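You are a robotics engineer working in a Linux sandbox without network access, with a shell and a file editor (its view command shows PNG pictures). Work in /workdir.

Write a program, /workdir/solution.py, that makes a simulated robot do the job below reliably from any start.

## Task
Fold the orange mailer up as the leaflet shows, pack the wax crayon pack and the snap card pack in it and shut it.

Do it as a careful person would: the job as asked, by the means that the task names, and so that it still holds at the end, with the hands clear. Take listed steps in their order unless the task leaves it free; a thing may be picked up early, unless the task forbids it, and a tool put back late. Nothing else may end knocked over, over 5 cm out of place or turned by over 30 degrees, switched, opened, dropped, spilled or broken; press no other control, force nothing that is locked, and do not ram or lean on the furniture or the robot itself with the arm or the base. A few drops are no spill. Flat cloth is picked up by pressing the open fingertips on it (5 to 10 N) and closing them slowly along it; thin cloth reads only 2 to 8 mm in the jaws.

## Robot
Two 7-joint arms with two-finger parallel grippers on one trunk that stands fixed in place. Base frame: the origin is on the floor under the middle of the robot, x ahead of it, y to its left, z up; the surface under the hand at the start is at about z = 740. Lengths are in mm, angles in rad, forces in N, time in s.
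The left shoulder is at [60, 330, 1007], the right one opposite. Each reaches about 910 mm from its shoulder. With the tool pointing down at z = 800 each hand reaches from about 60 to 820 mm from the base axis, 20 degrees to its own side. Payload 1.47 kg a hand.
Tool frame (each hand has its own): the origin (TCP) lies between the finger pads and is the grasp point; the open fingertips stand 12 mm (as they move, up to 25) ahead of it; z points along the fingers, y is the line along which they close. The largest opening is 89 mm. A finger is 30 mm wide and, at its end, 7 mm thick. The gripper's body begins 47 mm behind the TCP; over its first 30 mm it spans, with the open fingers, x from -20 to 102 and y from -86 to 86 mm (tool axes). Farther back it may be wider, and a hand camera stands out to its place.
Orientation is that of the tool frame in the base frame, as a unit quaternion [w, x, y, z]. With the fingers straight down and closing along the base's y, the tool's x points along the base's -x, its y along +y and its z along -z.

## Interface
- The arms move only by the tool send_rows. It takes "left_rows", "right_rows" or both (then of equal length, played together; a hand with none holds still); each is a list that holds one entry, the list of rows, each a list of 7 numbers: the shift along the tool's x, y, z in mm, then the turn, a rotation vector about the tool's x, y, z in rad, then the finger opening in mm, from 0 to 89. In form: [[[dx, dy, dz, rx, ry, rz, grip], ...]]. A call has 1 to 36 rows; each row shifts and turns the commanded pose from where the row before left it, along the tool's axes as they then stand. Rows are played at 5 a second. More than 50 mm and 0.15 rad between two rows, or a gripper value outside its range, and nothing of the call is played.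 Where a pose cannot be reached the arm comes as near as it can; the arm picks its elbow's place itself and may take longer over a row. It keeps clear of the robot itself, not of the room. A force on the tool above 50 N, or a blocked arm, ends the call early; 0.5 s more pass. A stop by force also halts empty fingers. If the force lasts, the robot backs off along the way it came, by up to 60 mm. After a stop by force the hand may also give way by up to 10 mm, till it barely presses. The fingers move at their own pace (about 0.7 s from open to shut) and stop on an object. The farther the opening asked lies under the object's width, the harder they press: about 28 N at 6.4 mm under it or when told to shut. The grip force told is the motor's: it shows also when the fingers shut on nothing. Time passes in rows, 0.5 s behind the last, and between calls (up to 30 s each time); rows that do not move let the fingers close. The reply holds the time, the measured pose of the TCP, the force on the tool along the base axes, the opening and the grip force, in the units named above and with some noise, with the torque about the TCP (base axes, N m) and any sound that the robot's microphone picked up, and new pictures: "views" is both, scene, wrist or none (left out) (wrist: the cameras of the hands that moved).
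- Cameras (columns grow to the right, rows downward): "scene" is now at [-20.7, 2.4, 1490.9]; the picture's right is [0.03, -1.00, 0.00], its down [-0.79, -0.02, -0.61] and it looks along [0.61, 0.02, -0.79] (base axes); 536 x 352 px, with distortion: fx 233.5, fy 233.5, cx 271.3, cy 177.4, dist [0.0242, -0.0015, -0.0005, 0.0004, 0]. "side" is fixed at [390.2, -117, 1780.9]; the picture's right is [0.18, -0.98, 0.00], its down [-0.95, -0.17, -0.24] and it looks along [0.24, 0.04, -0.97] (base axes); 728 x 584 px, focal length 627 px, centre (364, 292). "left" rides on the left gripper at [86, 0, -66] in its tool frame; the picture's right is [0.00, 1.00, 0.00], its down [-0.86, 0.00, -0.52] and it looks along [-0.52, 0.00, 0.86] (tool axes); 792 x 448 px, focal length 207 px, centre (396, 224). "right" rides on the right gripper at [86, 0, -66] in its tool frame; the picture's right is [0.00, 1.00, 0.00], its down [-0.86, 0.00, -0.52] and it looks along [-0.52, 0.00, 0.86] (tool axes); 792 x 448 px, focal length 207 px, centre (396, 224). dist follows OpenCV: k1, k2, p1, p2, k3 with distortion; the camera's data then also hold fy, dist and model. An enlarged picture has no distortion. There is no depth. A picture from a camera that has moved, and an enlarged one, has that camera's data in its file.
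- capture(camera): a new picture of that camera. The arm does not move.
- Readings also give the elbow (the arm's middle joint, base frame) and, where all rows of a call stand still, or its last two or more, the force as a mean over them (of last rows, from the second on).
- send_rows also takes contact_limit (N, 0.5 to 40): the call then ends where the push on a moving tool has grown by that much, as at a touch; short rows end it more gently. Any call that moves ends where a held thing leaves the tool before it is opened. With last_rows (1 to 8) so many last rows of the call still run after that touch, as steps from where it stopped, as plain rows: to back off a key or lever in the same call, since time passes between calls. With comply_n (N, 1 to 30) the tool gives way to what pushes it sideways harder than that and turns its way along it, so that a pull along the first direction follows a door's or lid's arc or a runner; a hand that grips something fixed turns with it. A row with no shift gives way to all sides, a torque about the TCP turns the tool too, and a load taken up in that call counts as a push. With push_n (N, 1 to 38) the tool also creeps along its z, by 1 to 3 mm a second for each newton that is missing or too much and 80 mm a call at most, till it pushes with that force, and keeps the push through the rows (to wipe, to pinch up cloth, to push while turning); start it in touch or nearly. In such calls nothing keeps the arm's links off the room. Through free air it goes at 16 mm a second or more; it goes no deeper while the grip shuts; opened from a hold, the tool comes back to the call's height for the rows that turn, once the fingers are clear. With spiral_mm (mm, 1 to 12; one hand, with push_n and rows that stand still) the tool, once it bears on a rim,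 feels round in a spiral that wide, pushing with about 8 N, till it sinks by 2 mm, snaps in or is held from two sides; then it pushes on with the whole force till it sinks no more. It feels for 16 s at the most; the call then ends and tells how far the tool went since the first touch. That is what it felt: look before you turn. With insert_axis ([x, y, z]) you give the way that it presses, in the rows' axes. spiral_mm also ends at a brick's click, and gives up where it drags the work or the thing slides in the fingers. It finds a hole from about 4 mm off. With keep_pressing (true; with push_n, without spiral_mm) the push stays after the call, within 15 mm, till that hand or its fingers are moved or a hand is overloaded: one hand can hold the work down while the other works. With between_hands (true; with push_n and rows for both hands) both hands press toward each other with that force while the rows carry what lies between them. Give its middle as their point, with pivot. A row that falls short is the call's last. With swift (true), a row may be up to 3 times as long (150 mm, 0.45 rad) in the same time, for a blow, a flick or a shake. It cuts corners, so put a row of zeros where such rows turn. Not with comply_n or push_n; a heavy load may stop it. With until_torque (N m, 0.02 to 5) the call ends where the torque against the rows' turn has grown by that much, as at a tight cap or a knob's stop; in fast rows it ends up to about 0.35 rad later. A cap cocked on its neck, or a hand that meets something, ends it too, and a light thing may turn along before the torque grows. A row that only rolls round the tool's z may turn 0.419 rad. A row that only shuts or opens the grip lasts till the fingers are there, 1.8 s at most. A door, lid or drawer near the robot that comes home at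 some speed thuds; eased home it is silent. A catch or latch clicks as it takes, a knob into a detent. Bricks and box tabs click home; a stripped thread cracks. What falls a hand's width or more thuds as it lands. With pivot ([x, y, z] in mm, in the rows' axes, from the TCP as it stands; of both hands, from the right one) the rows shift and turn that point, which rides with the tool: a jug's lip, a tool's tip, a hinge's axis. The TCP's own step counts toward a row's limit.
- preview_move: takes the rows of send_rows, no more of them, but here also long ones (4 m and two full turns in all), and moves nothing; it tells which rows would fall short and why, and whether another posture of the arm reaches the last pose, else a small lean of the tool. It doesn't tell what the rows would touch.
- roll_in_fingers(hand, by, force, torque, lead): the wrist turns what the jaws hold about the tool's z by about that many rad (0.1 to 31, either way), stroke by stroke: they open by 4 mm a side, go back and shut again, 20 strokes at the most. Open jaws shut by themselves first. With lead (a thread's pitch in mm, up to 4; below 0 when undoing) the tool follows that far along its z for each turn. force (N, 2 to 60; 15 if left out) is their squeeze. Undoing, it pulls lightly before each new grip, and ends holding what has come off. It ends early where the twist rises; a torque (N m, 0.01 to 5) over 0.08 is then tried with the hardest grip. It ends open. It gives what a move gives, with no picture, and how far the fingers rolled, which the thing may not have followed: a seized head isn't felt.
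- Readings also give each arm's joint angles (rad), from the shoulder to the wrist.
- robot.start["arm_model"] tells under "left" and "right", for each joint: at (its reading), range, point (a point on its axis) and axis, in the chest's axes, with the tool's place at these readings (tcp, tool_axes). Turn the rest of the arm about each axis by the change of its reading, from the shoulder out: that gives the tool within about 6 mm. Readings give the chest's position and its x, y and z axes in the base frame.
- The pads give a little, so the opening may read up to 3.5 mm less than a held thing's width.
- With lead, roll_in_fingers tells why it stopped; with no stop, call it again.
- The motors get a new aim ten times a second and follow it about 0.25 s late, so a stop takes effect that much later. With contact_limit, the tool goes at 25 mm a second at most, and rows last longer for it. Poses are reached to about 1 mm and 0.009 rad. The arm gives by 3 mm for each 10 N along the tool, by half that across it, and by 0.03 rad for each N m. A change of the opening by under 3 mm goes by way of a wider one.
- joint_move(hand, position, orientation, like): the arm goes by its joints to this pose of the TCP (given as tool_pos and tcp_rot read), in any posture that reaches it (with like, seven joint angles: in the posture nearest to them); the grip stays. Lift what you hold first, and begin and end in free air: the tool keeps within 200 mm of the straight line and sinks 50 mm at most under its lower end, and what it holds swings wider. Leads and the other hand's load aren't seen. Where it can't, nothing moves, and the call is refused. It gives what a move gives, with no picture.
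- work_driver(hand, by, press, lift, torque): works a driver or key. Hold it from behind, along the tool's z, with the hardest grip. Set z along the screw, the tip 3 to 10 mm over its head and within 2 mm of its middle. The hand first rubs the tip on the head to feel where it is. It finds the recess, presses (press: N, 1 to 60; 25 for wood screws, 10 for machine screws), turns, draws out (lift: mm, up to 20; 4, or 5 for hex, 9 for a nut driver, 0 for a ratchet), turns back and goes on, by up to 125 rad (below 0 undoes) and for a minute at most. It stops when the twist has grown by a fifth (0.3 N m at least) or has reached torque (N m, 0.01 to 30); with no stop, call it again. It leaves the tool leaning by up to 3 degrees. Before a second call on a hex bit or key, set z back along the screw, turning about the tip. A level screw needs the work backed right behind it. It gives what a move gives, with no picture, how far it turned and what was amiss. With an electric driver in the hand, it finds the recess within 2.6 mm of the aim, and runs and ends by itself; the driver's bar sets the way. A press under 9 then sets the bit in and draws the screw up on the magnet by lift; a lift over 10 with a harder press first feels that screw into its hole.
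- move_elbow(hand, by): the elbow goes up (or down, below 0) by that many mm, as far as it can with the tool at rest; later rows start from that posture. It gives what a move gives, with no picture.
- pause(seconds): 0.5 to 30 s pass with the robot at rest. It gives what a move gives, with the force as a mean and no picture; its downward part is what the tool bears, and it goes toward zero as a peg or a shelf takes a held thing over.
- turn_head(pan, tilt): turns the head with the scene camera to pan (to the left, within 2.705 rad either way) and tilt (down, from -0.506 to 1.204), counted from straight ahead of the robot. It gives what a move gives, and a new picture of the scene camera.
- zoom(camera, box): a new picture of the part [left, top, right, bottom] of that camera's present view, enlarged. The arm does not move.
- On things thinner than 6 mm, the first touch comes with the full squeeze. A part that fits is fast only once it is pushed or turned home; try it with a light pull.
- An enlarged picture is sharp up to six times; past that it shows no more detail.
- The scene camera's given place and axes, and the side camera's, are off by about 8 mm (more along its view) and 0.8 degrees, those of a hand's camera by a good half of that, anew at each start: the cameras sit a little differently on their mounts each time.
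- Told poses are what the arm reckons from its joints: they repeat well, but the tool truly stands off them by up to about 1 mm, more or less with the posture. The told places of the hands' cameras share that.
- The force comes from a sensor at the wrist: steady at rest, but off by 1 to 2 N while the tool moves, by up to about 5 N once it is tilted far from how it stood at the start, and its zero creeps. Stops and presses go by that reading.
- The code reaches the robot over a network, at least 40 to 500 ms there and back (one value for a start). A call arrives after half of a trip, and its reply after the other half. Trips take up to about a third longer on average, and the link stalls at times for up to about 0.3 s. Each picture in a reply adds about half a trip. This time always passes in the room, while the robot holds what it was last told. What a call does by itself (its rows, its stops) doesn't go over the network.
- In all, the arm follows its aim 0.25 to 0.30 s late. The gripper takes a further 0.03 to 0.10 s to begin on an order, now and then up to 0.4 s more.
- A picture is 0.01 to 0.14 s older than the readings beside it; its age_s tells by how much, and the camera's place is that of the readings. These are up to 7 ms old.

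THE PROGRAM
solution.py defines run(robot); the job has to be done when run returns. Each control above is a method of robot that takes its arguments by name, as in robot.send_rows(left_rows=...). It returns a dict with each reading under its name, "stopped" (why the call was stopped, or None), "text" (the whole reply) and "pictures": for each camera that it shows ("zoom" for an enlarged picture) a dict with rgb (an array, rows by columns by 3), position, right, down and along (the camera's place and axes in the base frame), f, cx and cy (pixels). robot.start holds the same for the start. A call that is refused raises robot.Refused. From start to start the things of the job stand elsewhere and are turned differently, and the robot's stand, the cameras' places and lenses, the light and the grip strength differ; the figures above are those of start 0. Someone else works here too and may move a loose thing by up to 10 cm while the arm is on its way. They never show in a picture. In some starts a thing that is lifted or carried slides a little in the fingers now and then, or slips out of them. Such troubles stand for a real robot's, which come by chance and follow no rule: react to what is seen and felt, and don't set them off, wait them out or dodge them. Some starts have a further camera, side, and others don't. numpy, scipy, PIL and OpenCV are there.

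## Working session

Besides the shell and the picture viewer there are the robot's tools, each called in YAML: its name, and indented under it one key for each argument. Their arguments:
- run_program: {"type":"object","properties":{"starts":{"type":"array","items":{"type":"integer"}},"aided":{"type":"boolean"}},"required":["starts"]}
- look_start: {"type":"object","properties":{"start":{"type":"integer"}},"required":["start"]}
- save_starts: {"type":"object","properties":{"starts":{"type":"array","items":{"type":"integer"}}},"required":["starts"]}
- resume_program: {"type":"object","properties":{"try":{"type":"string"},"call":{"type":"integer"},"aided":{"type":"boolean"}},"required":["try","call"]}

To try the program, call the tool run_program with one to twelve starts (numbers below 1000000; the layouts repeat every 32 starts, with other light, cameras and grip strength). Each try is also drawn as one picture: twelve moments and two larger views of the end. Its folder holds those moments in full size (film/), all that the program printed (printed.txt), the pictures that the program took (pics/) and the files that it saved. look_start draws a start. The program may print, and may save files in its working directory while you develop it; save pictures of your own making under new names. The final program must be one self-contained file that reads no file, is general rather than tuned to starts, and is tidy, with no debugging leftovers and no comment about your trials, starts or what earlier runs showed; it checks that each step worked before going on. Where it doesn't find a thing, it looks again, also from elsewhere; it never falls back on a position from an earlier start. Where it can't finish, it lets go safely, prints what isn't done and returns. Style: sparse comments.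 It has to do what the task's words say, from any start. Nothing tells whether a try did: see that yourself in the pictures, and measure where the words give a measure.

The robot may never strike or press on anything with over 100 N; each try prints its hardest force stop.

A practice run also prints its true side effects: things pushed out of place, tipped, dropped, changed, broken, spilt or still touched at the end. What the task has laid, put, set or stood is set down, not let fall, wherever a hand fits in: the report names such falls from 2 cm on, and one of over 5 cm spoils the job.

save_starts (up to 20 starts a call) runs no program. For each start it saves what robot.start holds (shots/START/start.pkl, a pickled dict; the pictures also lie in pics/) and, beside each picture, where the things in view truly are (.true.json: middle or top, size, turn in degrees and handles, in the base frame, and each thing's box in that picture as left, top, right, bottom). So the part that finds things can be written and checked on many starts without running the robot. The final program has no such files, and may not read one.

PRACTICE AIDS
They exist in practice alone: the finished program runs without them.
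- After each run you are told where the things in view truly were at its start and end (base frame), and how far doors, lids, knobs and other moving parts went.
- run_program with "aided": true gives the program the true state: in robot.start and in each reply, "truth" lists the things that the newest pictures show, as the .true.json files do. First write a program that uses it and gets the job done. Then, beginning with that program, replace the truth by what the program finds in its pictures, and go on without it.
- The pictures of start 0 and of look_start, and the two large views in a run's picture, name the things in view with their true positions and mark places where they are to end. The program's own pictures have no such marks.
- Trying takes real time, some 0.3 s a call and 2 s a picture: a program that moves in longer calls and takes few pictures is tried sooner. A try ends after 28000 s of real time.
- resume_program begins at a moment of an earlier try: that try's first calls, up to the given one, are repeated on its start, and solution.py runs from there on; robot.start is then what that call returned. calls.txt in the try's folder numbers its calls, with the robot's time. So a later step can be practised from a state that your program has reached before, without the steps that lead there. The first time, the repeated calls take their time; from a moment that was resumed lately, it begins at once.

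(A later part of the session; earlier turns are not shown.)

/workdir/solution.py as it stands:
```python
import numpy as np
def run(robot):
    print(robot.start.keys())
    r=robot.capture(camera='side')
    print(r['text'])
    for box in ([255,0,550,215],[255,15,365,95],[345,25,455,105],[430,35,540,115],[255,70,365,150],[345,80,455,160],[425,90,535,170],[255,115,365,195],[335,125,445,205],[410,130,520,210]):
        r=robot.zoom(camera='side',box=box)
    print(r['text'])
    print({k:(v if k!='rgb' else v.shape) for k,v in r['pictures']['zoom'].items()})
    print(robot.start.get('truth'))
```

run_program:
  starts: [0]
  aided: true

```text
start 0: the program ran to its end; ended at 6 s after 11 calls; force stops 0; side effects: none; picture: runs/003_start0/film.png
truly, at the start (base frame, mm): orange mailer middle [547.0, 40.0, 741.0], turned -108.0 degrees; wax crayon pack middle [614.0, 295.0, 749.0], turned 163.0 degrees; orange mailer inside top [551.0, 39.0, 743.0], turned -108.0 degrees; snap card pack middle [696.0, -403.0, 749.0], turned 177.0 degrees; orange mailer right inner wall middle [486.0, -144.0, 741.0], turned to 0.0 degrees (shut 90.0, open 0.0); orange mailer right wall top middle [497.0, -112.0, 741.0], turned to 0.0 degrees (shut 90.0, open 0.0); orange mailer right outer wall middle [508.0, -79.0, 741.0], turned to -0.0 degrees (shut 90.0, open 0.0); orange mailer right front ear middle [429.0, -42.0, 741.0], turned to -0.0 degrees (shut 90.0, open 0.0); orange mailer right back ear middle [593.0, -96.0, 741.0], turned to 0.0 degrees (shut 90.0, open 0.0); orange mailer left front ear middle [501.0, 176.0, 741.0], turned to -0.0 degrees (shut 90.0, open 0.0); orange mailer front wall middle [464.0, 68.0, 741.0], turned to 0.0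 degrees (shut 90.0, open 0.0); orange mailer left outer wall middle [586.0, 159.0, 741.0], turned to -0.0 degrees (shut 90.0, open 0.0); orange mailer left wall top middle [597.0, 192.0, 741.0], turned to 0.0 degrees (shut 90.0, open 0.0); orange mailer right lid wing middle [680.0, -115.0, 741.0], turned to 0.0 degrees (shut 90.0, open 0.0); orange mailer left inner wall middle [608.0, 224.0, 741.0], turned to 0.0 degrees (shut 90.0, open 0.0); orange mailer back wall middle [631.0, 12.0, 741.0], turned to -0.0 degrees (shut 90.0, open 0.0)
truly, at the end (base frame, mm): orange mailer middle [547.0, 40.0, 741.0], turned -108.0 degrees; wax crayon pack middle [614.0, 295.0, 749.0], turned 163.0 degrees; orange mailer inside top [551.0, 39.0, 743.0], turned -108.0 degrees; snap card pack middle [696.0, -403.0, 749.0], turned 177.0 degrees; orange mailer right inner wall middle [486.0, -144.0, 741.0], turned to 0.0 degrees (shut 90.0, open 0.0); orange mailer right wall top middle [497.0, -112.0, 741.0], turned to 0.0 degrees (shut 90.0, open 0.0); orange mailer right outer wall middle [508.0, -79.0, 741.0], turned to -0.0 degrees (shut 90.0, open 0.0); orange mailer right front ear middle [429.0, -42.0, 741.0], turned to -0.0 degrees (shut 90.0, open 0.0); orange mailer right back ear middle [593.0, -96.0, 741.0], turned to 0.0 degrees (shut 90.0, open 0.0); orange mailer left front ear middle [501.0, 176.0, 741.0], turned to -0.0 degrees (shut 90.0, open 0.0); orange mailer front wall middle [464.0, 68.0, 741.0], turned to 0.0 degrees (shut 90.0, open 0.0); orange mailer left outer wall middle [586.0, 159.0, 741.0], turned to -0.0 degrees (shut 90.0, open 0.0); orange mailer left wall top middle [597.0, 192.0, 741.0], turned to 0.0 degrees (shut 90.0, open 0.0); orange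 mailer right lid wing middle [680.0, -115.0, 741.0], turned to 0.0 degrees (shut 90.0, open 0.0); orange mailer left inner wall middle [608.0, 224.0, 741.0], turned to 0.0 degrees (shut 90.0, open 0.0); orange mailer back wall middle [631.0, 12.0, 741.0], turned to -0.0 degrees (shut 90.0, open 0.0)
truly, parts that move: orange mailer right inner wall turns from 90 (shut) to 0 (open) degrees: 0 at the start, 0 to 0 on the way, 0 at the end; orange mailer right wall top turns from 90 (shut) to 0 (open) degrees: 0 at the start, 0 to 0 on the way, 0 at the end; orange mailer right outer wall turns from 90 (shut) to 0 (open) degrees: -0 at the start, -0 to -0 on the way, -0 at the end; orange mailer right front ear turns from 90 (shut) to 0 (open) degrees: -0 at the start, -0 to -0 on the way, -0 at the end; orange mailer right back ear turns from 90 (shut) to 0 (open) degrees: 0 at the start, 0 to 0 on the way, 0 at the end; orange mailer left front ear turns from 90 (shut) to 0 (open) degrees: -0 at the start, -0 to -0 on the way, -0 at the end; orange mailer front wall turns from 90 (shut) to 0 (open) degrees: 0 at the start, 0 to 0 on the way, 0 at the end; orange mailer left outer wall turns from 90 (shut) to 0 (open) degrees: -0 at the start, -0 to -0 on the way, -0 at the end
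ge mailer right inner wall', 'centre': [486.0, -144.0, 741.0], 'handles': [[478.0, -166.0, 741.0]], 'moves': 'turns', 'axis': [-0.95, 0.32, 0.0], 'pivot': [496.0, -115.0, 741.0], 'now': 0.0, 'shut_open': [90.0, 0.0]}, {'name': 'orange mailer right wall top', 'centre': [497.0, -112.0, 741.0], 'moves': 'turns', 'axis': [-0.95, 0.32, 0.0], 'pivot': [498.0, -108.0, 741.0], 'now': 0.0, 'shut_open': [90.0, 0.0]}, {'name': 'orange mailer right outer wall', 'centre': [508.0, -79.0, 741.0], 'moves': 'turns', 'axis': [-0.95, 0.32, 0.0], 'pivot': [518.0, -48.0, 741.0], 'now': -0.0, 'shut_open': [90.0, 0.0]}, {'name': 'orange mailer right front ear', 'centre': [429.0, -42.0, 741.0], 'handles': [[426.0, -61.0, 741.0]], 'moves': 'turns', 'axis': [-0.95, 0.32, 0.0], 'pivot': [434.0, -17.0, 741.0], 'now': -0.0, 'shut_open': [90.0, 0.0]}, {'name': 'orange mailer right back ear', 'centre': [593.0, -96.0, 741.0], 'handles': [[583.0, -114.0, 741.0]], 'moves': 'turns', 'axis': [-0.95, 0.32, 0.0], 'pivot': [603.0, -73.0, 741.0], 'now': 0.0, 'shut_open': [90.0, 0.0]}, {'name': 'orange mailer left front ear', 'centre': [501.0, 176.0, 741.0], 'handles': [[511.0, 194.0, 741.0]], 'moves': 'turns', 'axis': [0.95, -0.32, 0.0], 'pivot': [491.0, 153.0, 741.0], 'now': -0.0, 'shut_open': [90.0, 0.0]}, {'name': 'orange mailer front wall', 'centre': [464.0, 68.0, 741.0], 'moves': 'turns', 'axis': [0.32, 0.95, 0.0], 'pivot': [493.0, 58.0, 741.0], 'now': 0.0, 'shut_open': [90.0, 0.0]}, {'name': 'orange mailer left outer wall', 'centre': [586.0, 159.0, 741.0], 'moves': 'turns', 'axis': [0.95, -0.32, 0.0], 'pivot': [576.0, 129.0, 741.0], 'now': -0.0, 'shut_open': [90.0, 0.0]}, {'name': 'orange mailer left wall top', 'centre': [597.0, 192.0, 741.0], 'moves': 'turns', 'axis': [0.95, -0.32, 0.0], 'pivot': [596.0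, 188.0, 741.0], 'now': 0.0, 'shut_open': [90.0, 0.0]}, {'name': 'orange mailer right lid wing', 'centre': [680.0, -115.0, 741.0], 'handles': [[683.0, -140.0, 741.0]], 'moves': 'turns', 'axis': [-0.95, 0.32, 0.0], 'pivot': [685.0, -92.0, 741.0], 'now': 0.0, 'shut_open': [90.0, 0.0]}, {'name': 'orange mailer left inner wall', 'centre': [608.0, 224.0, 741.0], 'handles': [[616.0, 246.0, 741.0]], 'moves': 'turns', 'axis': [0.95, -0.32, 0.0], 'pivot': [598.0, 195.0, 741.0], 'now': 0.0, 'shut_open': [90.0, 0.0]}, {'name': 'orange mailer back wall', 'centre': [631.0, 12.0, 741.0], 'moves': 'turns', 'axis': [-0.32, -0.95, 0.0], 'pivot': [601.0, 22.0, 741.0], 'now': -0.0, 'shut_open': [90.0, 0.0]}]
```

```bash
cd /workdir; ls -R runs/003_start0 | head -70; head -c 2500 runs/003_start0/printed.txt; cat runs/003_start0/calls.txt
```

```text
runs/003_start0:
calls.txt
film
film.png
pics
printed.txt
solution.py

runs/003_start0/film:
00_0s.png
01_0s.png
02_0s.png
03_5s.png
04_5s.png
05_5s.png
06_5s.png
07_5s.png
08_5s.png
09_6s.png
10_6s.png
11_6s.png

runs/003_start0/pics:
000_left.json
000_left.png
000_right.json
000_right.png
000_scene.json
000_scene.png
000_side.json
000_side.png
001_side.json
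001_side.png
002_zoom.json
002_zoom.png
003_zoom.json
003_zoom.png
004_zoom.json
004_zoom.png
005_zoom.json
005_zoom.png
006_zoom.json
006_zoom.png
007_zoom.json
007_zoom.png
008_zoom.json
008_zoom.png
009_zoom.json
009_zoom.png
010_zoom.json
010_zoom.png
012_zoom.json
012_zoom.png
dict_keys(['stopped', 'text', 't', 'left_tool_pos', 'left_tcp_rot', 'left_contact_force', 'left_ft_torque', 'left_opening', 'left_grasp_force', 'left_joint angles', 'left_elbow', 'right_tool_pos', 'right_tcp_rot', 'right_contact_force', 'right_ft_torque', 'right_opening', 'right_grasp_force', 'right_joint angles', 'right_elbow', 'chest position', 'chest axes', 'head pan, tilt', 'truth', 'pictures', 'arm_model'])
taken
6.62 times; it has an f, cx and cy of its own
{'position': array([ 390.2, -117. , 1780.9]), 'right': array([ 0.1788, -0.9839,  0.    ]), 'down': array([-0.9542, -0.1734, -0.2436]), 'along': array([ 0.2397,  0.0436, -0.9699]), 'f': 4147.4, 'cx': -304.4, 'cy': 1099.4, 'age_s': 0.113, 'rgb': (584, 728, 3)}
[{'name': 'orange mailer', 'centre': [547.0, 40.0, 741.0], 'size': [186.0, 113.0, 3.0], 'yaw': -108.0, 'tilt': 0, 'foot_top_z': [740.0, 743.0]}, {'name': 'wax crayon pack', 'centre': [614.0, 295.0, 749.0], 'size': [95.0, 52.0, 18.0], 'yaw': 163.0, 'tilt': 0, 'foot_top_z': [740.0, 758.0]}, {'name': 'orange mailer inside', 'top': [551.0, 39.0, 743.0], 'size': [142.0, 86.0], 'yaw': -108.0}, {'name': 'snap card pack', 'centre': [696.0, -403.0, 749.0], 'size': [82.0, 56.0, 19.0], 'yaw': 177.0, 'tilt': 0, 'foot_top_z': [740.0, 759.0]}, {'name': 'orange mailer right inner wall', 'centre': [486.0, -144.0, 741.0], 'handles': [[478.0, -166.0, 741.0]], 'moves': 'turns', 'axis': [-0.95, 0.32, 0.0], 'pivot': [496.0, -115.0, 741.0], 'now': 0.0, 'shut_open': [90.0, 0.0]}, {'name': 'orange mailer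 right wall top', 'centre': [497.0, -112.0, 741.0], 'moves': 'turns', 'axis': [-0.95, 0.32, 0.0], 'pivot': [498.0, -108.0, 741.0], 'now': 0.0, 'shut_open': [90.0, 0.0]}, {'name': 'orange mailer right outer wall', 'centre': [508.0, -79.0, 741.0], 'moves': 'turns', 'axis': [-0.95, 0.32, 0.0], 'pivot': [518.0, -48.0, 741.0], 'now': -0.0, 'shut_open': [90.0, 0.0]}, {'name': 'orange mailer right front ear', 'centre': [429.0, -42.0, 741.0], 'handles': [[426.0, -61.0, 741.0]], 'moves': 'turns', 'axis': [-0.95, 0.32, 0.0], 'pivot': [434.0, -17.0, 741.0], 'now': -0.0, 'shut_open': [90.0, 0.0]}, {'name': 'orange mailer right back ear', 'centre': [593.0, -96.0, 741.0], 'handles': [[583.0, -114.0, 741.0]], 'moves': 'turns', 'axis': [-0.95, 0.32, 0.0], 'pivot': [603.0, -73.0, 741.0], 'now': 0.0, 'shut_open': [90.0, 0.0]}, {'name': 'orange mailer left front ear', 'centre': [501.0, 176.0, 741.0], 'handles': [[511.0, 194.0, 741.0]], 'moves': 'turns', 'axis': [0.95, -0.32, 0.0], 'pivo1 0.2 s capture
2 0.8 s zoom
3 1.4 s zoom
4 1.9 s zoom
5 2.5 s zoom
6 3.1 s zoom
7 3.6 s zoom
8 4.2 s zoom
9 4.8 s zoom
10 5.3 s zoom
11 5.9 s zoom
```

```bash
cd /workdir; python3 - <<'E'
import cv2,numpy as np
ims=[cv2.imread(f'runs/003_start0/pics/{i:03d}_zoom.png') for i in (3,4,5,6,7,8,9,10,12)]
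ims=[cv2.resize(i,(640,513)) for i in ims]
cv2.imwrite('tmp/leaf.png',np.vstack([np.hstack(ims[k*3:k*3+3]) for k in range(3)]))
E
```

```text
(no output)
```

View /workdir/tmp/leaf.png

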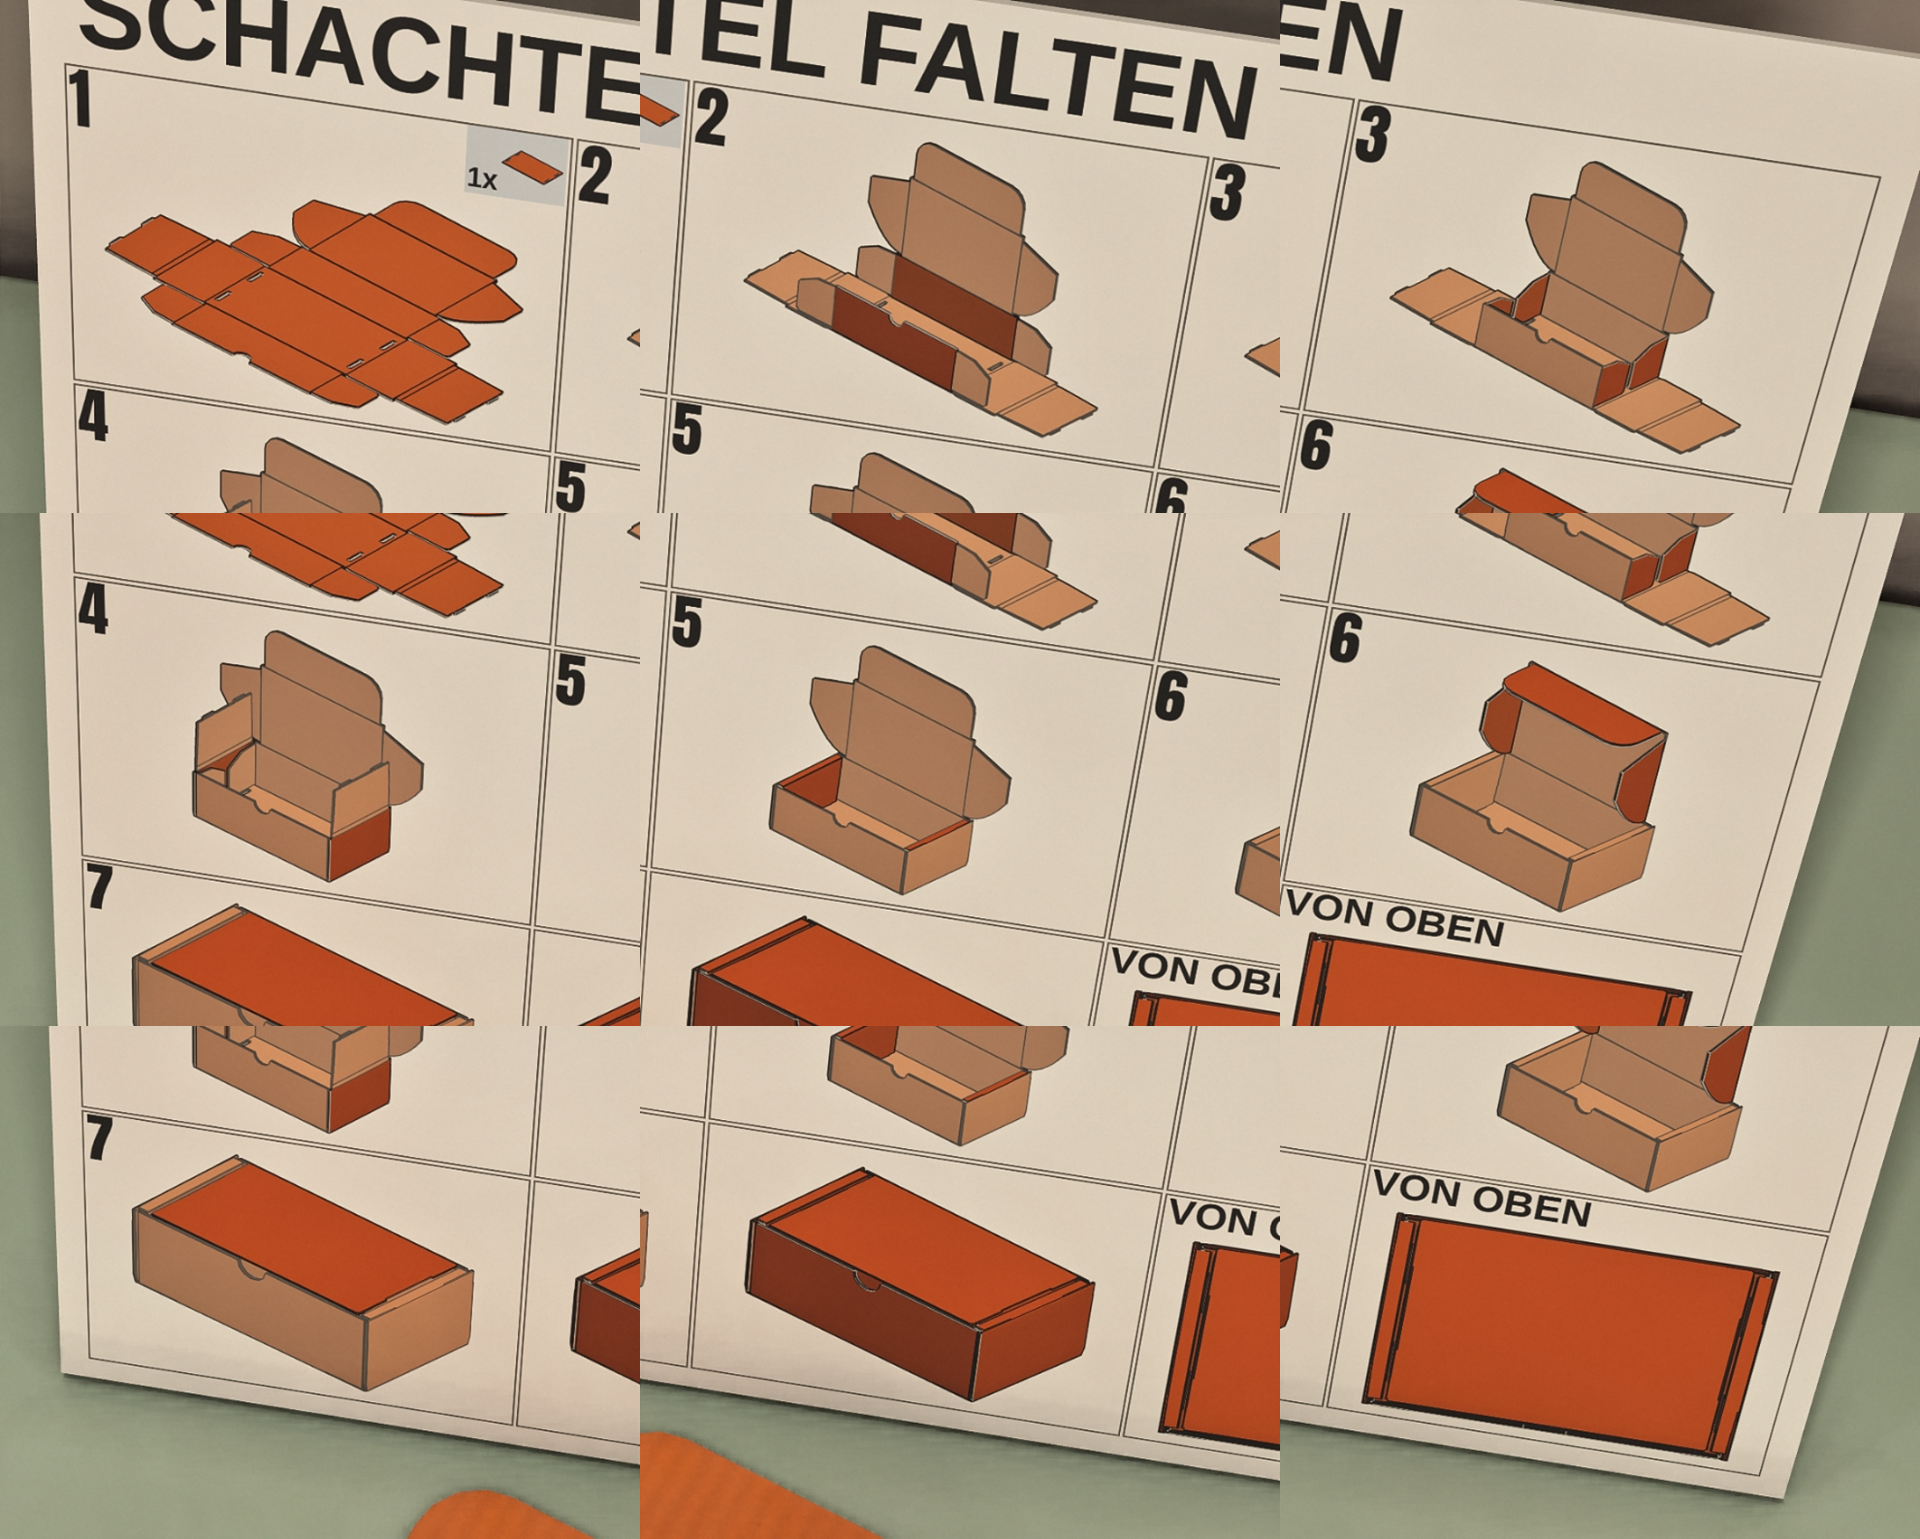

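View /workdir/runs/003_start0/film.png

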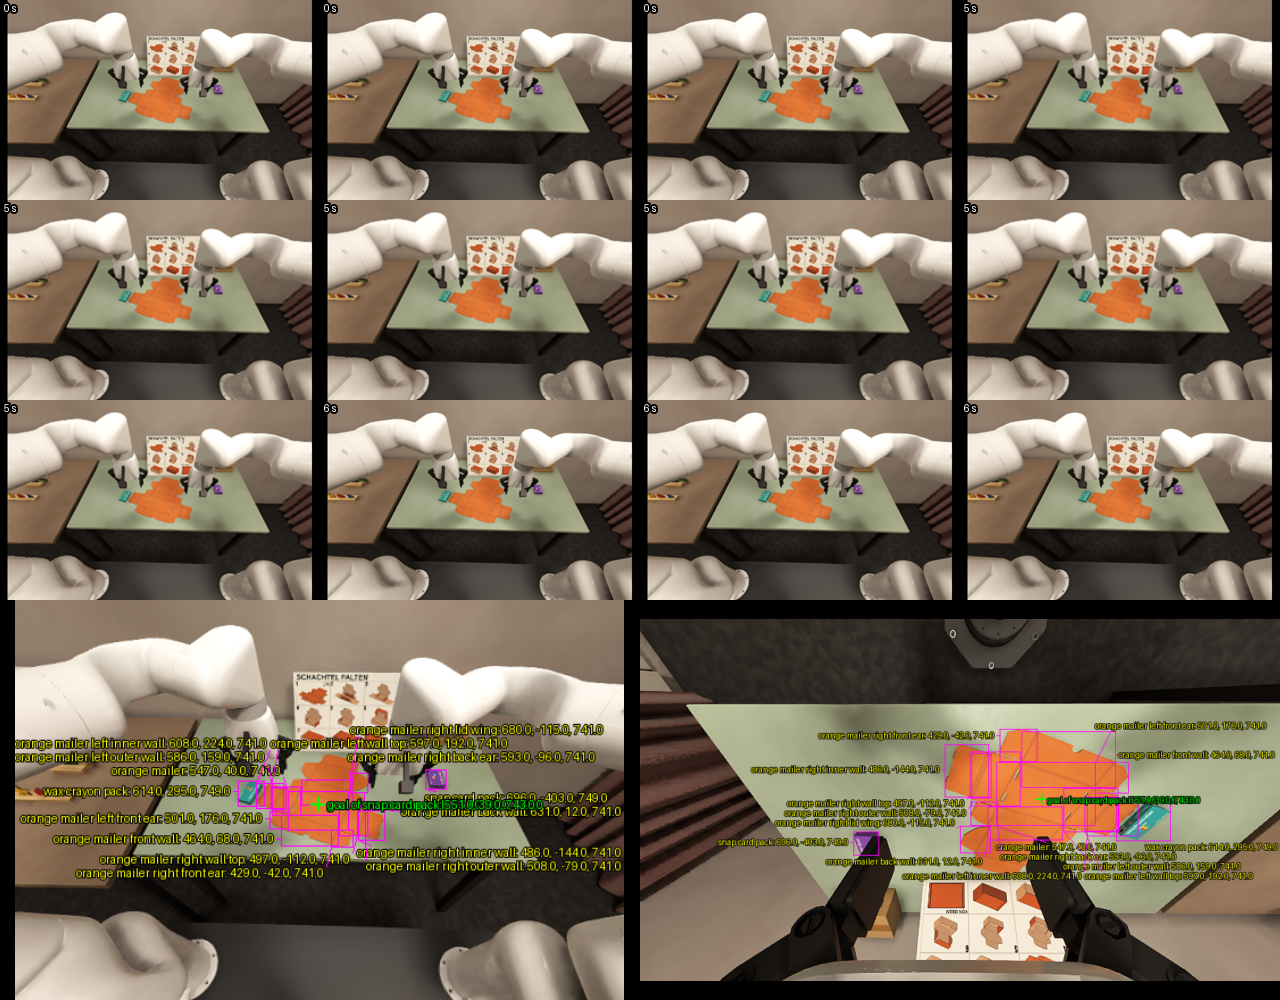

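```bash
cd /workdir; pip list 2>/dev/null | head -50; which gcc g++ cc clang; cat > tmp/top.py <<'E'
import json,glob,pickle,numpy as np,cv2
def proj(p,P):
    d=P-np.asarray(p['position']); z=d@np.asarray(p['along']); x=d@np.asarray(p['right'])/z; y=d@np.asarray(p['down'])/z
    if 'dist' in p:
        k1,k2,p1,p2,k3=p['dist']; r2=x*x+y*y; g=1+k1*r2+k2*r2*r2+k3*r2**3
        x,y=x*g+2*p1*x*y+p2*(r2+2*x*x), y*g+p1*(r2+2*y*y)+2*p2*x*y
    return np.stack([p['f']*x+p['cx'],p.get('fy',p['f'])*y+p['cy']],-1)
def top(p,x0=150,x1=1150,y0=-700,y1=800,s=0.36,z=743):
    xs=np.arange(x1,x0,-1/s); ys=np.arange(y1,y0,-1/s)
    P=np.stack(np.broadcast_arrays(xs[:,None],ys[None,:],z),-1).astype(float)
    uv=proj(p,P).astype(np.float32)
    return cv2.remap(p['rgb'],uv[...,0],uv[...,1],cv2.INTER_LINEAR)
if __name__=='__main__':
  for k in range(2):
    ims=[]
    for s in range(16*k,16*k+16):
        d=pickle.load(open(f'shots/{s}/start.pkl','rb'))
        im=top(d['pictures']['side'])[...,::-1].copy()
        cv2.putText(im,str(s),(5,25),0,0.9,(0,255,255),2)
        for x in range(200,1150,100): cv2.line(im,(0,int((1150-x)*.36)),(8,int((1150-x)*.36)),(255,255,255),1)
        cv2.line(im,(int(800*.36),340),(int(800*.36),360),(0,0,255),2)
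        ims.append(im)
    cv2.imwrite(f'tmp/tops{k}.png',np.vstack([np.hstack(ims[4*j:4*j+4]) for j in range(4)]))
E
python3 tmp/top.py
```

```text
which: no gcc in (/usr/local/sbin:/usr/local/bin:/usr/sbin:/usr/bin:/sbin:/bin)
which: no g++ in (/usr/local/sbin:/usr/local/bin:/usr/sbin:/usr/bin:/sbin:/bin)
which: no cc in (/usr/local/sbin:/usr/local/bin:/usr/sbin:/usr/bin:/sbin:/bin)
which: no clang in (/usr/local/sbin:/usr/local/bin:/usr/sbin:/usr/bin:/sbin:/bin)
```

View /workdir/tmp/tops0.png

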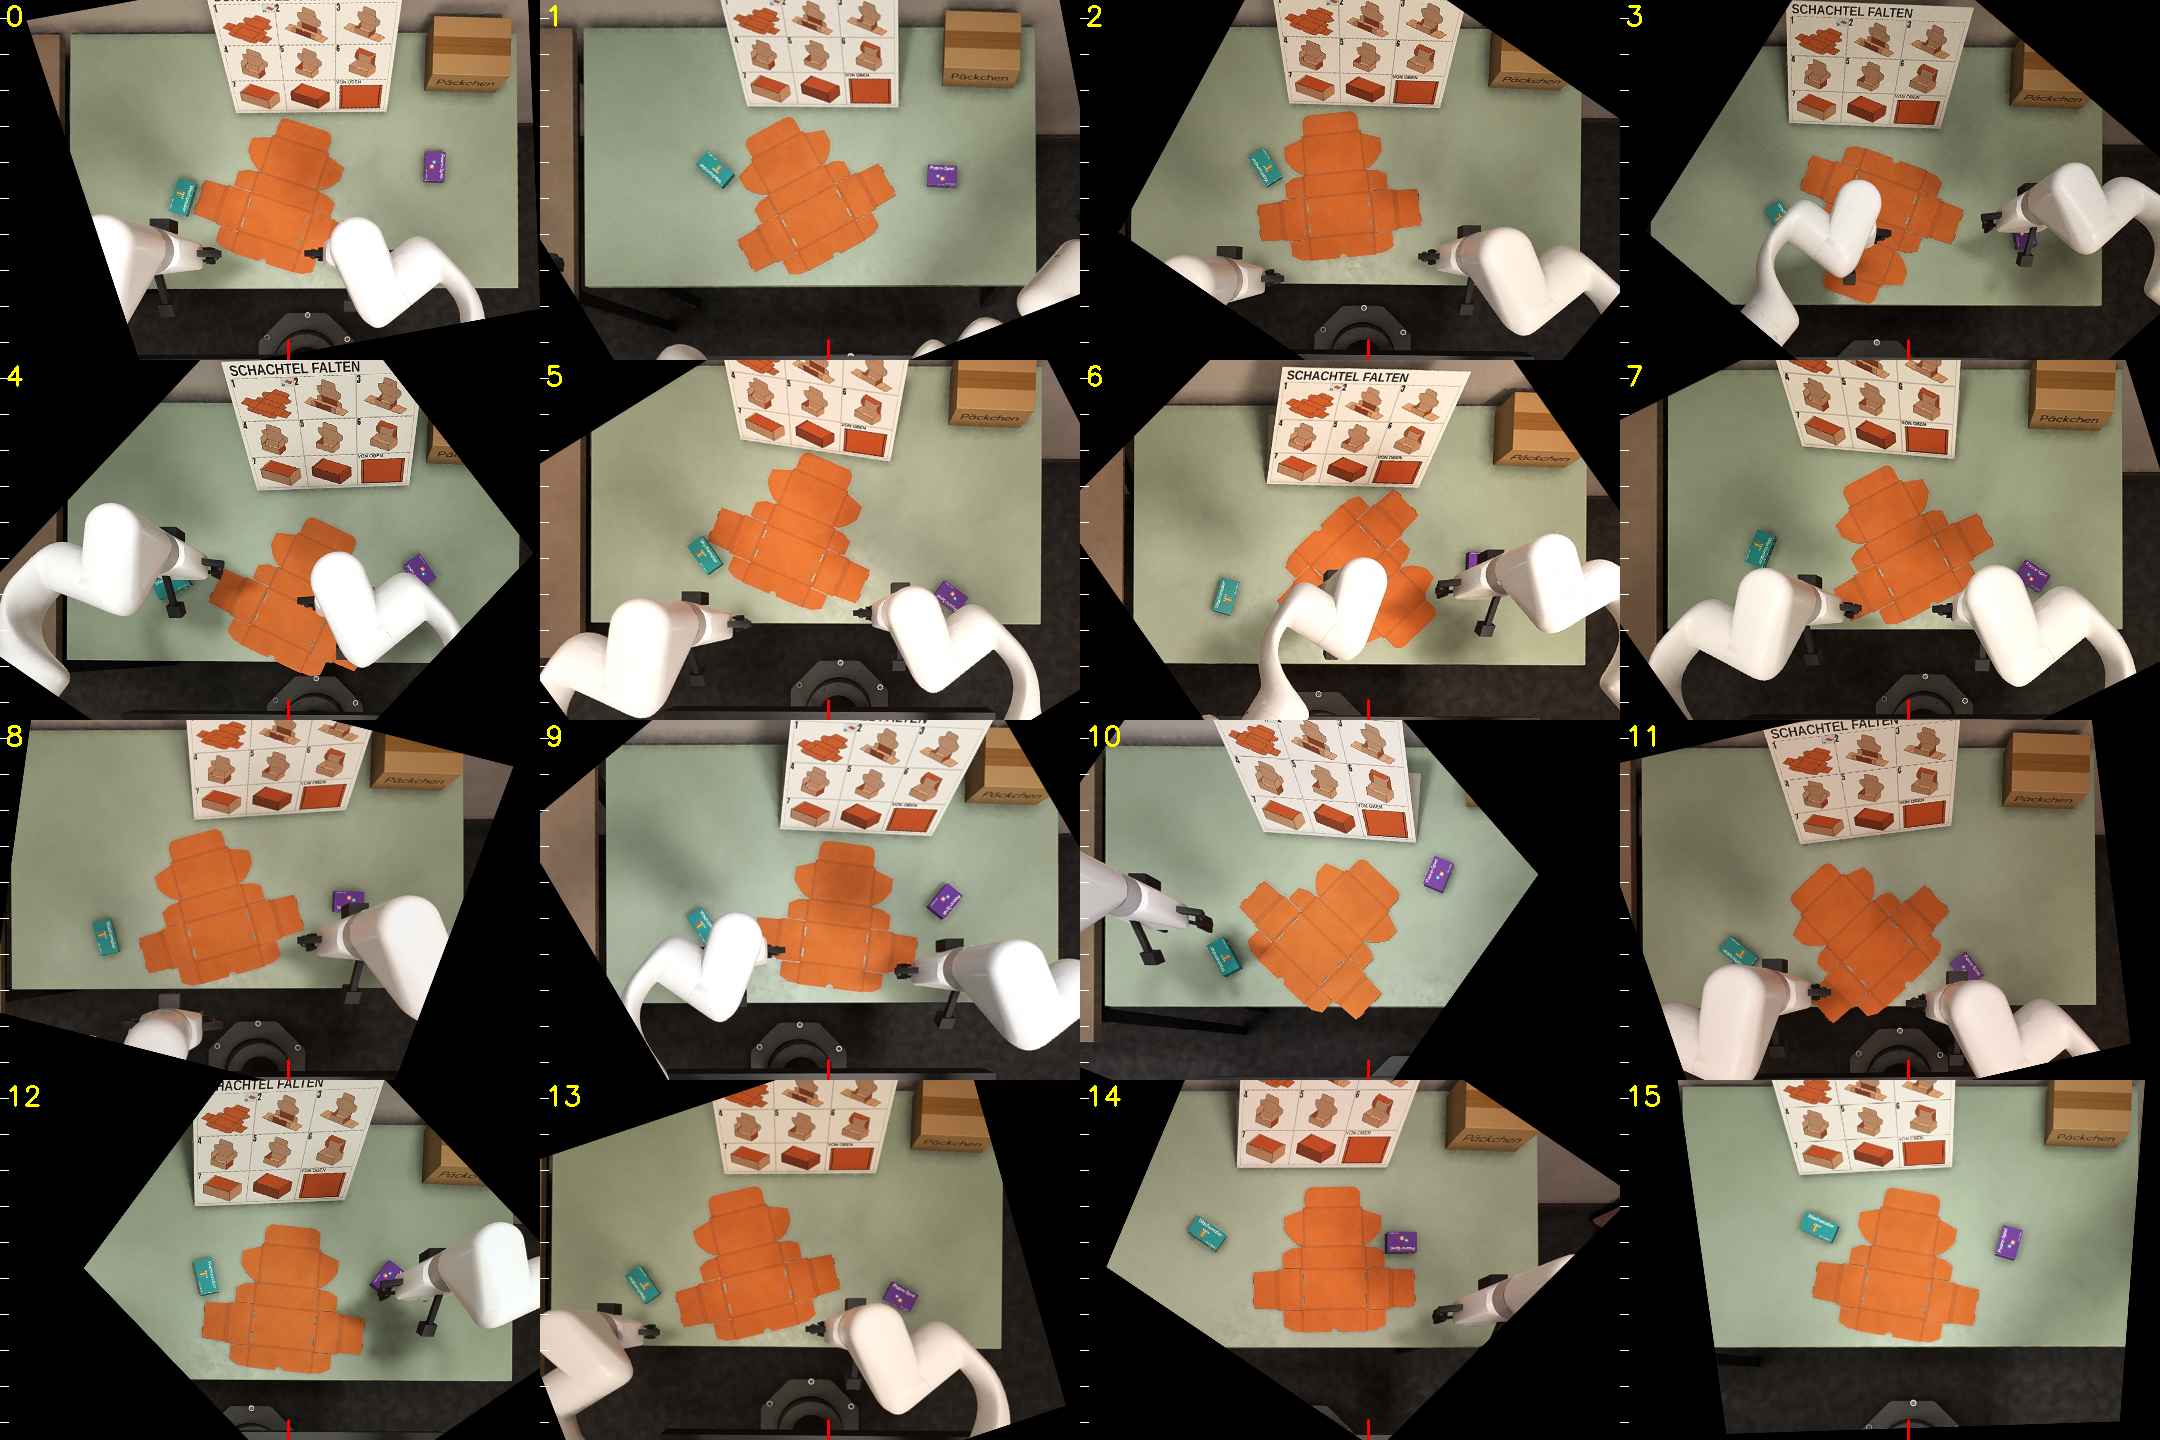

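View /workdir/tmp/tops1.png

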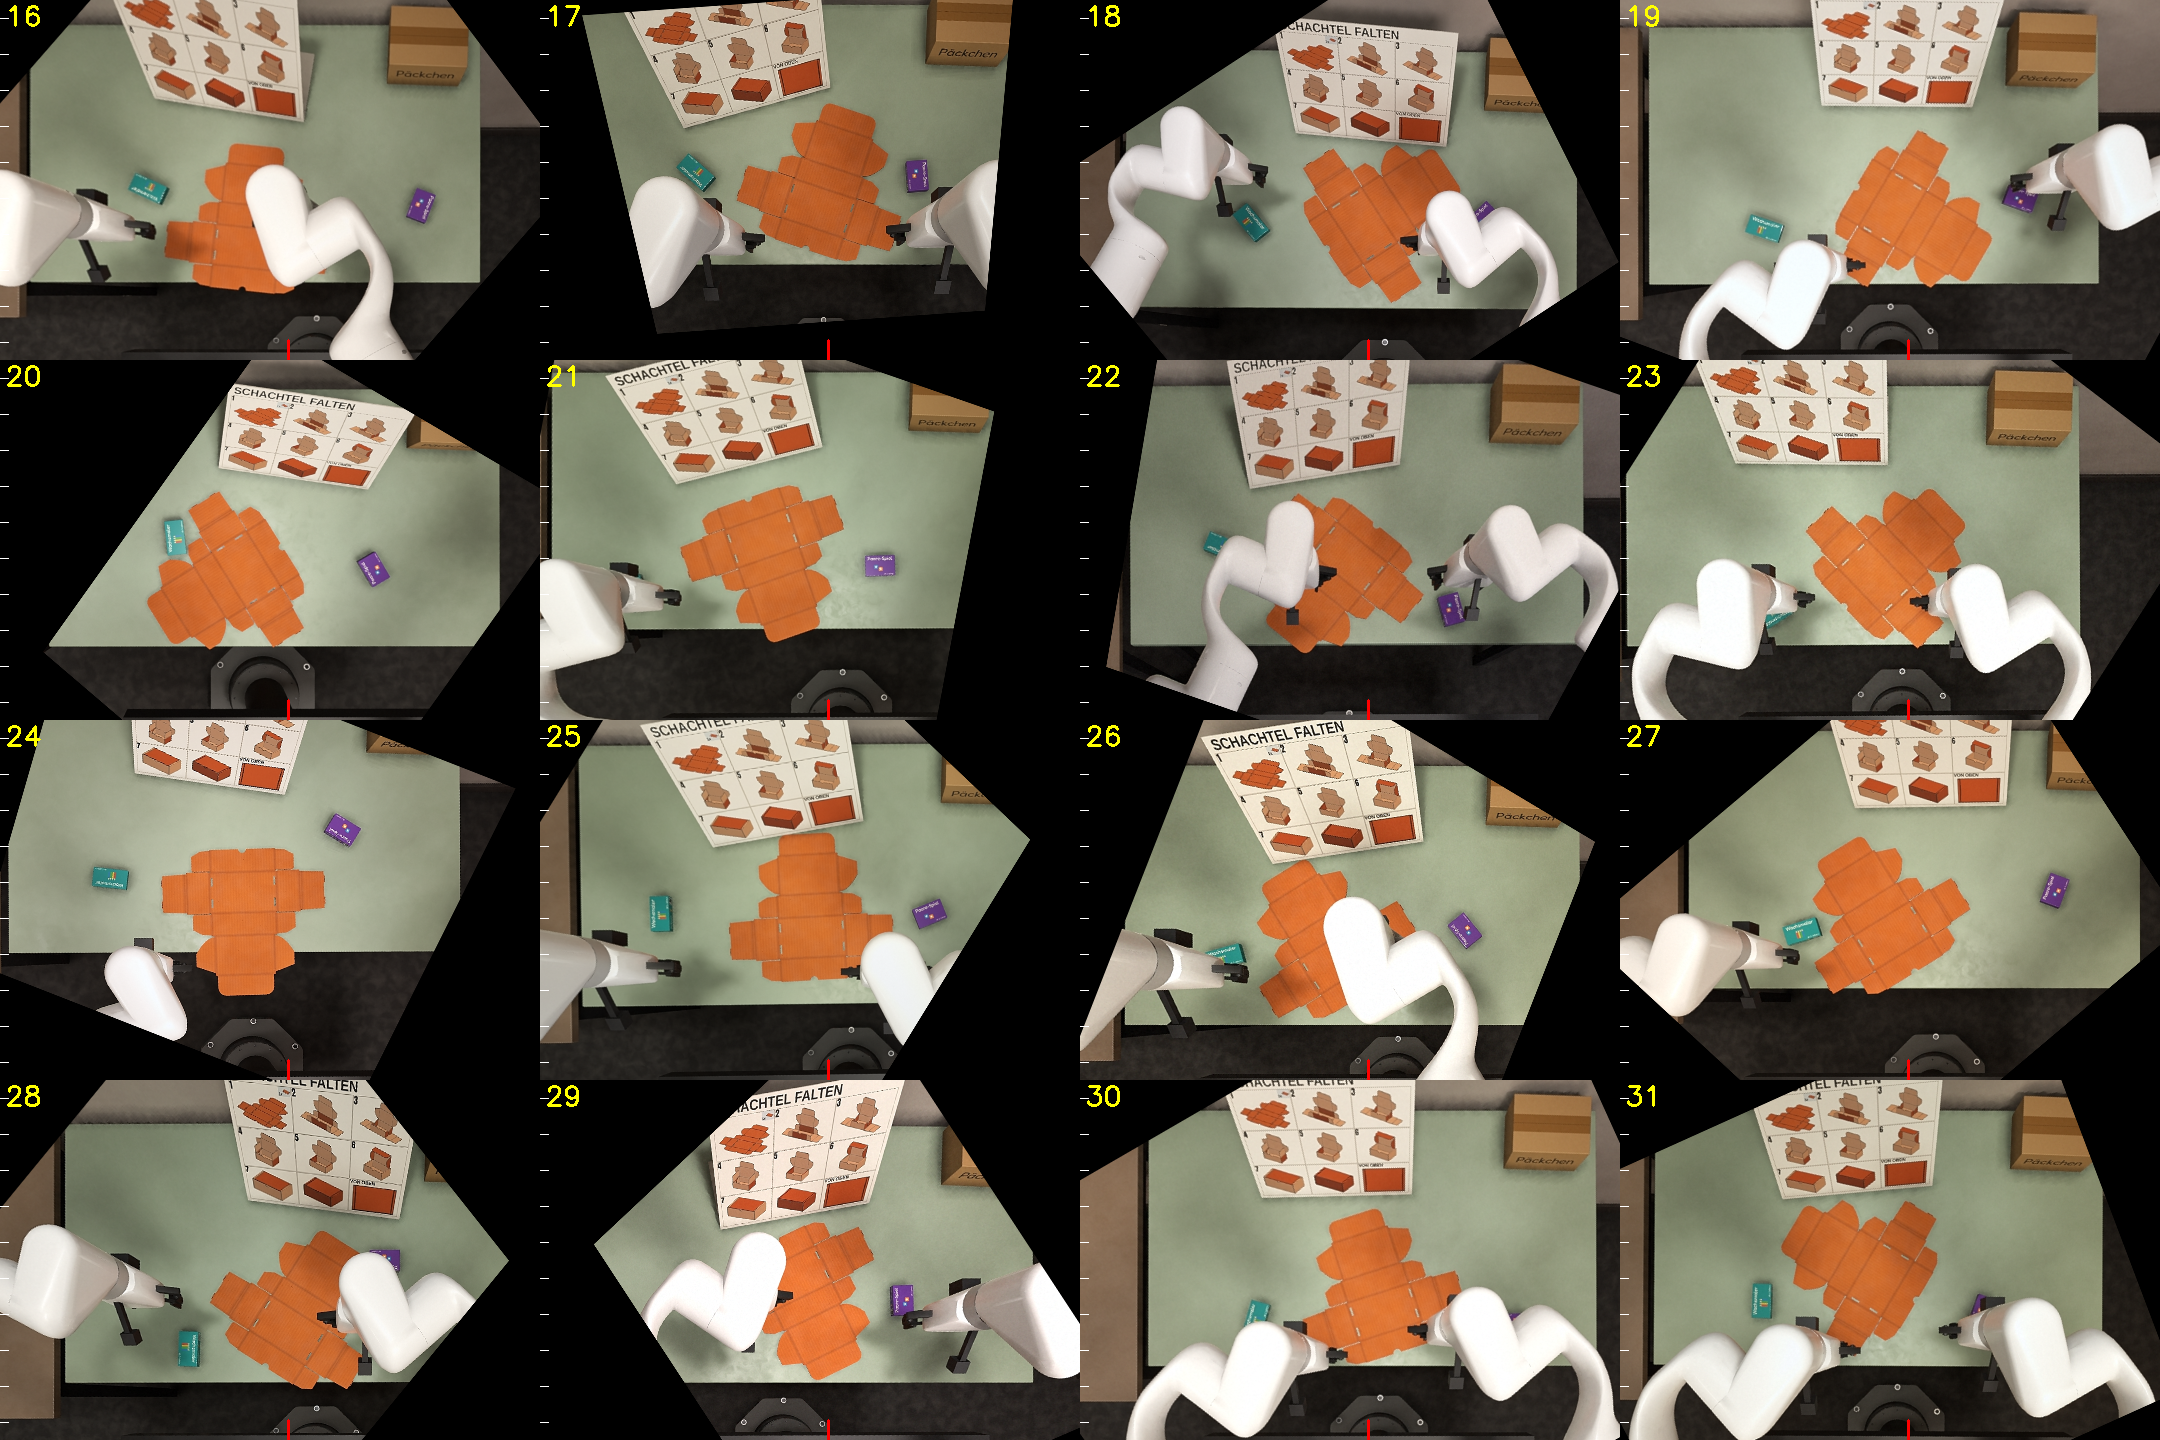

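```bash
cd /workdir; mkdir -p dev; cat > dev/lib0.py <<'E'
import numpy as np, cv2, pickle, time
from scipy.spatial.transform import Rotation as Rot
np.set_printoptions(precision=1, suppress=True, linewidth=200)
def unit(v):
    v=np.asarray(v,float); return v/np.linalg.norm(v)
def quat2R(q): return Rot.from_quat([q[1],q[2],q[3],q[0]]).as_matrix()
def R2quat(R):
    x,y,z,w=Rot.from_matrix(R).as_quat(); return [float(w),float(x),float(y),float(z)]
def rv(v): return Rot.from_rotvec(v).as_matrix()
def axes(z,x):
    z=unit(z); x=np.asarray(x,float); x=unit(x-z*(x@z)); return np.stack([x,np.cross(z,x),z],1)
DOWN=axes([0,0,-1],[-1,0,0])
class Bot:
    def __init__(s,robot):
        s.r=robot; s.last=robot.start; s.cmd={}; s.grip={}
        for h in('left','right'):
            s.sync(h); s.grip[h]=float(np.clip(s.last[h+'_opening'],0,89))
    def meas(s,h): return np.array(s.last[h+'_tool_pos'],float),quat2R(s.last[h+'_tcp_rot'])
    def sync(s,h): s.cmd[h]=s.meas(h)
    def take(s,r):
        if 'left_tool_pos' in r: s.last=r
        return r
    def path(s,h,ways,step=45,turn=0.14):
        p,R=s.cmd[h]; g=s.grip[h]; out=[]
        for w in ways:
            q=np.asarray(w[0],float); Q=R if len(w)<2 or w[1] is None else w[1]; g2=g if len(w)<3 or w[2] is None else w[2]
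            d=Rot.from_matrix(R.T@Q).as_rotvec()
            n=max(1,int(np.ceil(max(np.linalg.norm(q-p)/step,np.linalg.norm(d)/turn))))
            for i in range(1,n+1): out.append((p+(q-p)*i/n,R@rv(d*i/n),g2))
            p,R,g=q,Q,g2
        return out
    def play(s,paths,**kw):
        n=max(len(v) for v in paths.values())
        paths={h:v+[v[-1]]*(n-len(v)) for h,v in paths.items()}
        for k in range(0,n,36):
            a={}
            for h,v in paths.items():
                p,R=s.cmd[h]; rows=[]
                for q,Q,g in v[k:k+36]:
                    rows.append([float(x) for x in (*(R.T@(q-p)),*Rot.from_matrix(R.T@Q).as_rotvec(),g)]); p,R=q,Q
                a[h+'_rows']=[rows]; s.cmd[h]=(p,R); s.grip[h]=g
            r=s.take(s.r.send_rows(**a,**kw))
            if r['stopped']:
                print('STOP',r['stopped'])
                for h in paths: s.sync(h)
                break
        return r
    def go(s,h,*ways,step=45,turn=0.14,**kw): return s.play({h:s.path(h,ways,step,turn)},**kw)
    def rep(s,h,tag=''):
        p,R=s.meas(h); q,Q=s.cmd[h]
        print(tag,h,'t',s.last['t'],'pos',p,'err',p-q,'rot err %.3f'%np.linalg.norm(Rot.from_matrix(R.T@Q).as_rotvec()),'F',s.last[h+'_contact_force'],'T',s.last[h+'_ft_torque'],'open',s.last[h+'_opening'],s.last[h+'_grasp_force'])
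E
cat > dev/e1.py <<'E'
def run(robot):
    b=Bot(robot); t0=time.time()
    r=robot.zoom(camera='side',box=[210,200,480,420])
    for box in ([250,210,340,285],[330,210,420,285],[250,270,340,345],[330,270,420,345],[220,310,310,385],[380,290,470,365],[260,345,350,420],[330,345,420,420]):
        robot.zoom(camera='side',box=box)
    print(time.time()-t0)
    r=b.go('left',([450,60,1100],axes([0,-1,0],[0,0,-1]),89)); b.rep('left'); print(r['text'])
    print(time.time()-t0)
    def look():
        p=b.meas('left')[0]+np.array([0,60,0])
        c=robot.start['pictures']['side']
        d=p-c['position']; u=c['f']*(d@c['right'])/(d@c['along'])+c['cx']; v=c['f']*(d@c['down'])/(d@c['along'])+c['cy']
        robot.zoom(camera='side',box=[int(u-110),int(v-90),int(u+110),int(v+90)])
    look()
    for g in (45,0):
        b.go('left',(b.cmd['left'][0],None,g)); b.rep('left'); look()
    b.go('left',(b.cmd['left'][0],axes([0,-1,0],[-1,0,0]),0)); b.rep('left'); look()
    b.go('left',(b.cmd['left'][0],None,89)); b.rep('left'); look()
    print(time.time()-t0)
E
cat dev/lib0.py dev/e1.py > solution.py
```

```text
(no output)
```

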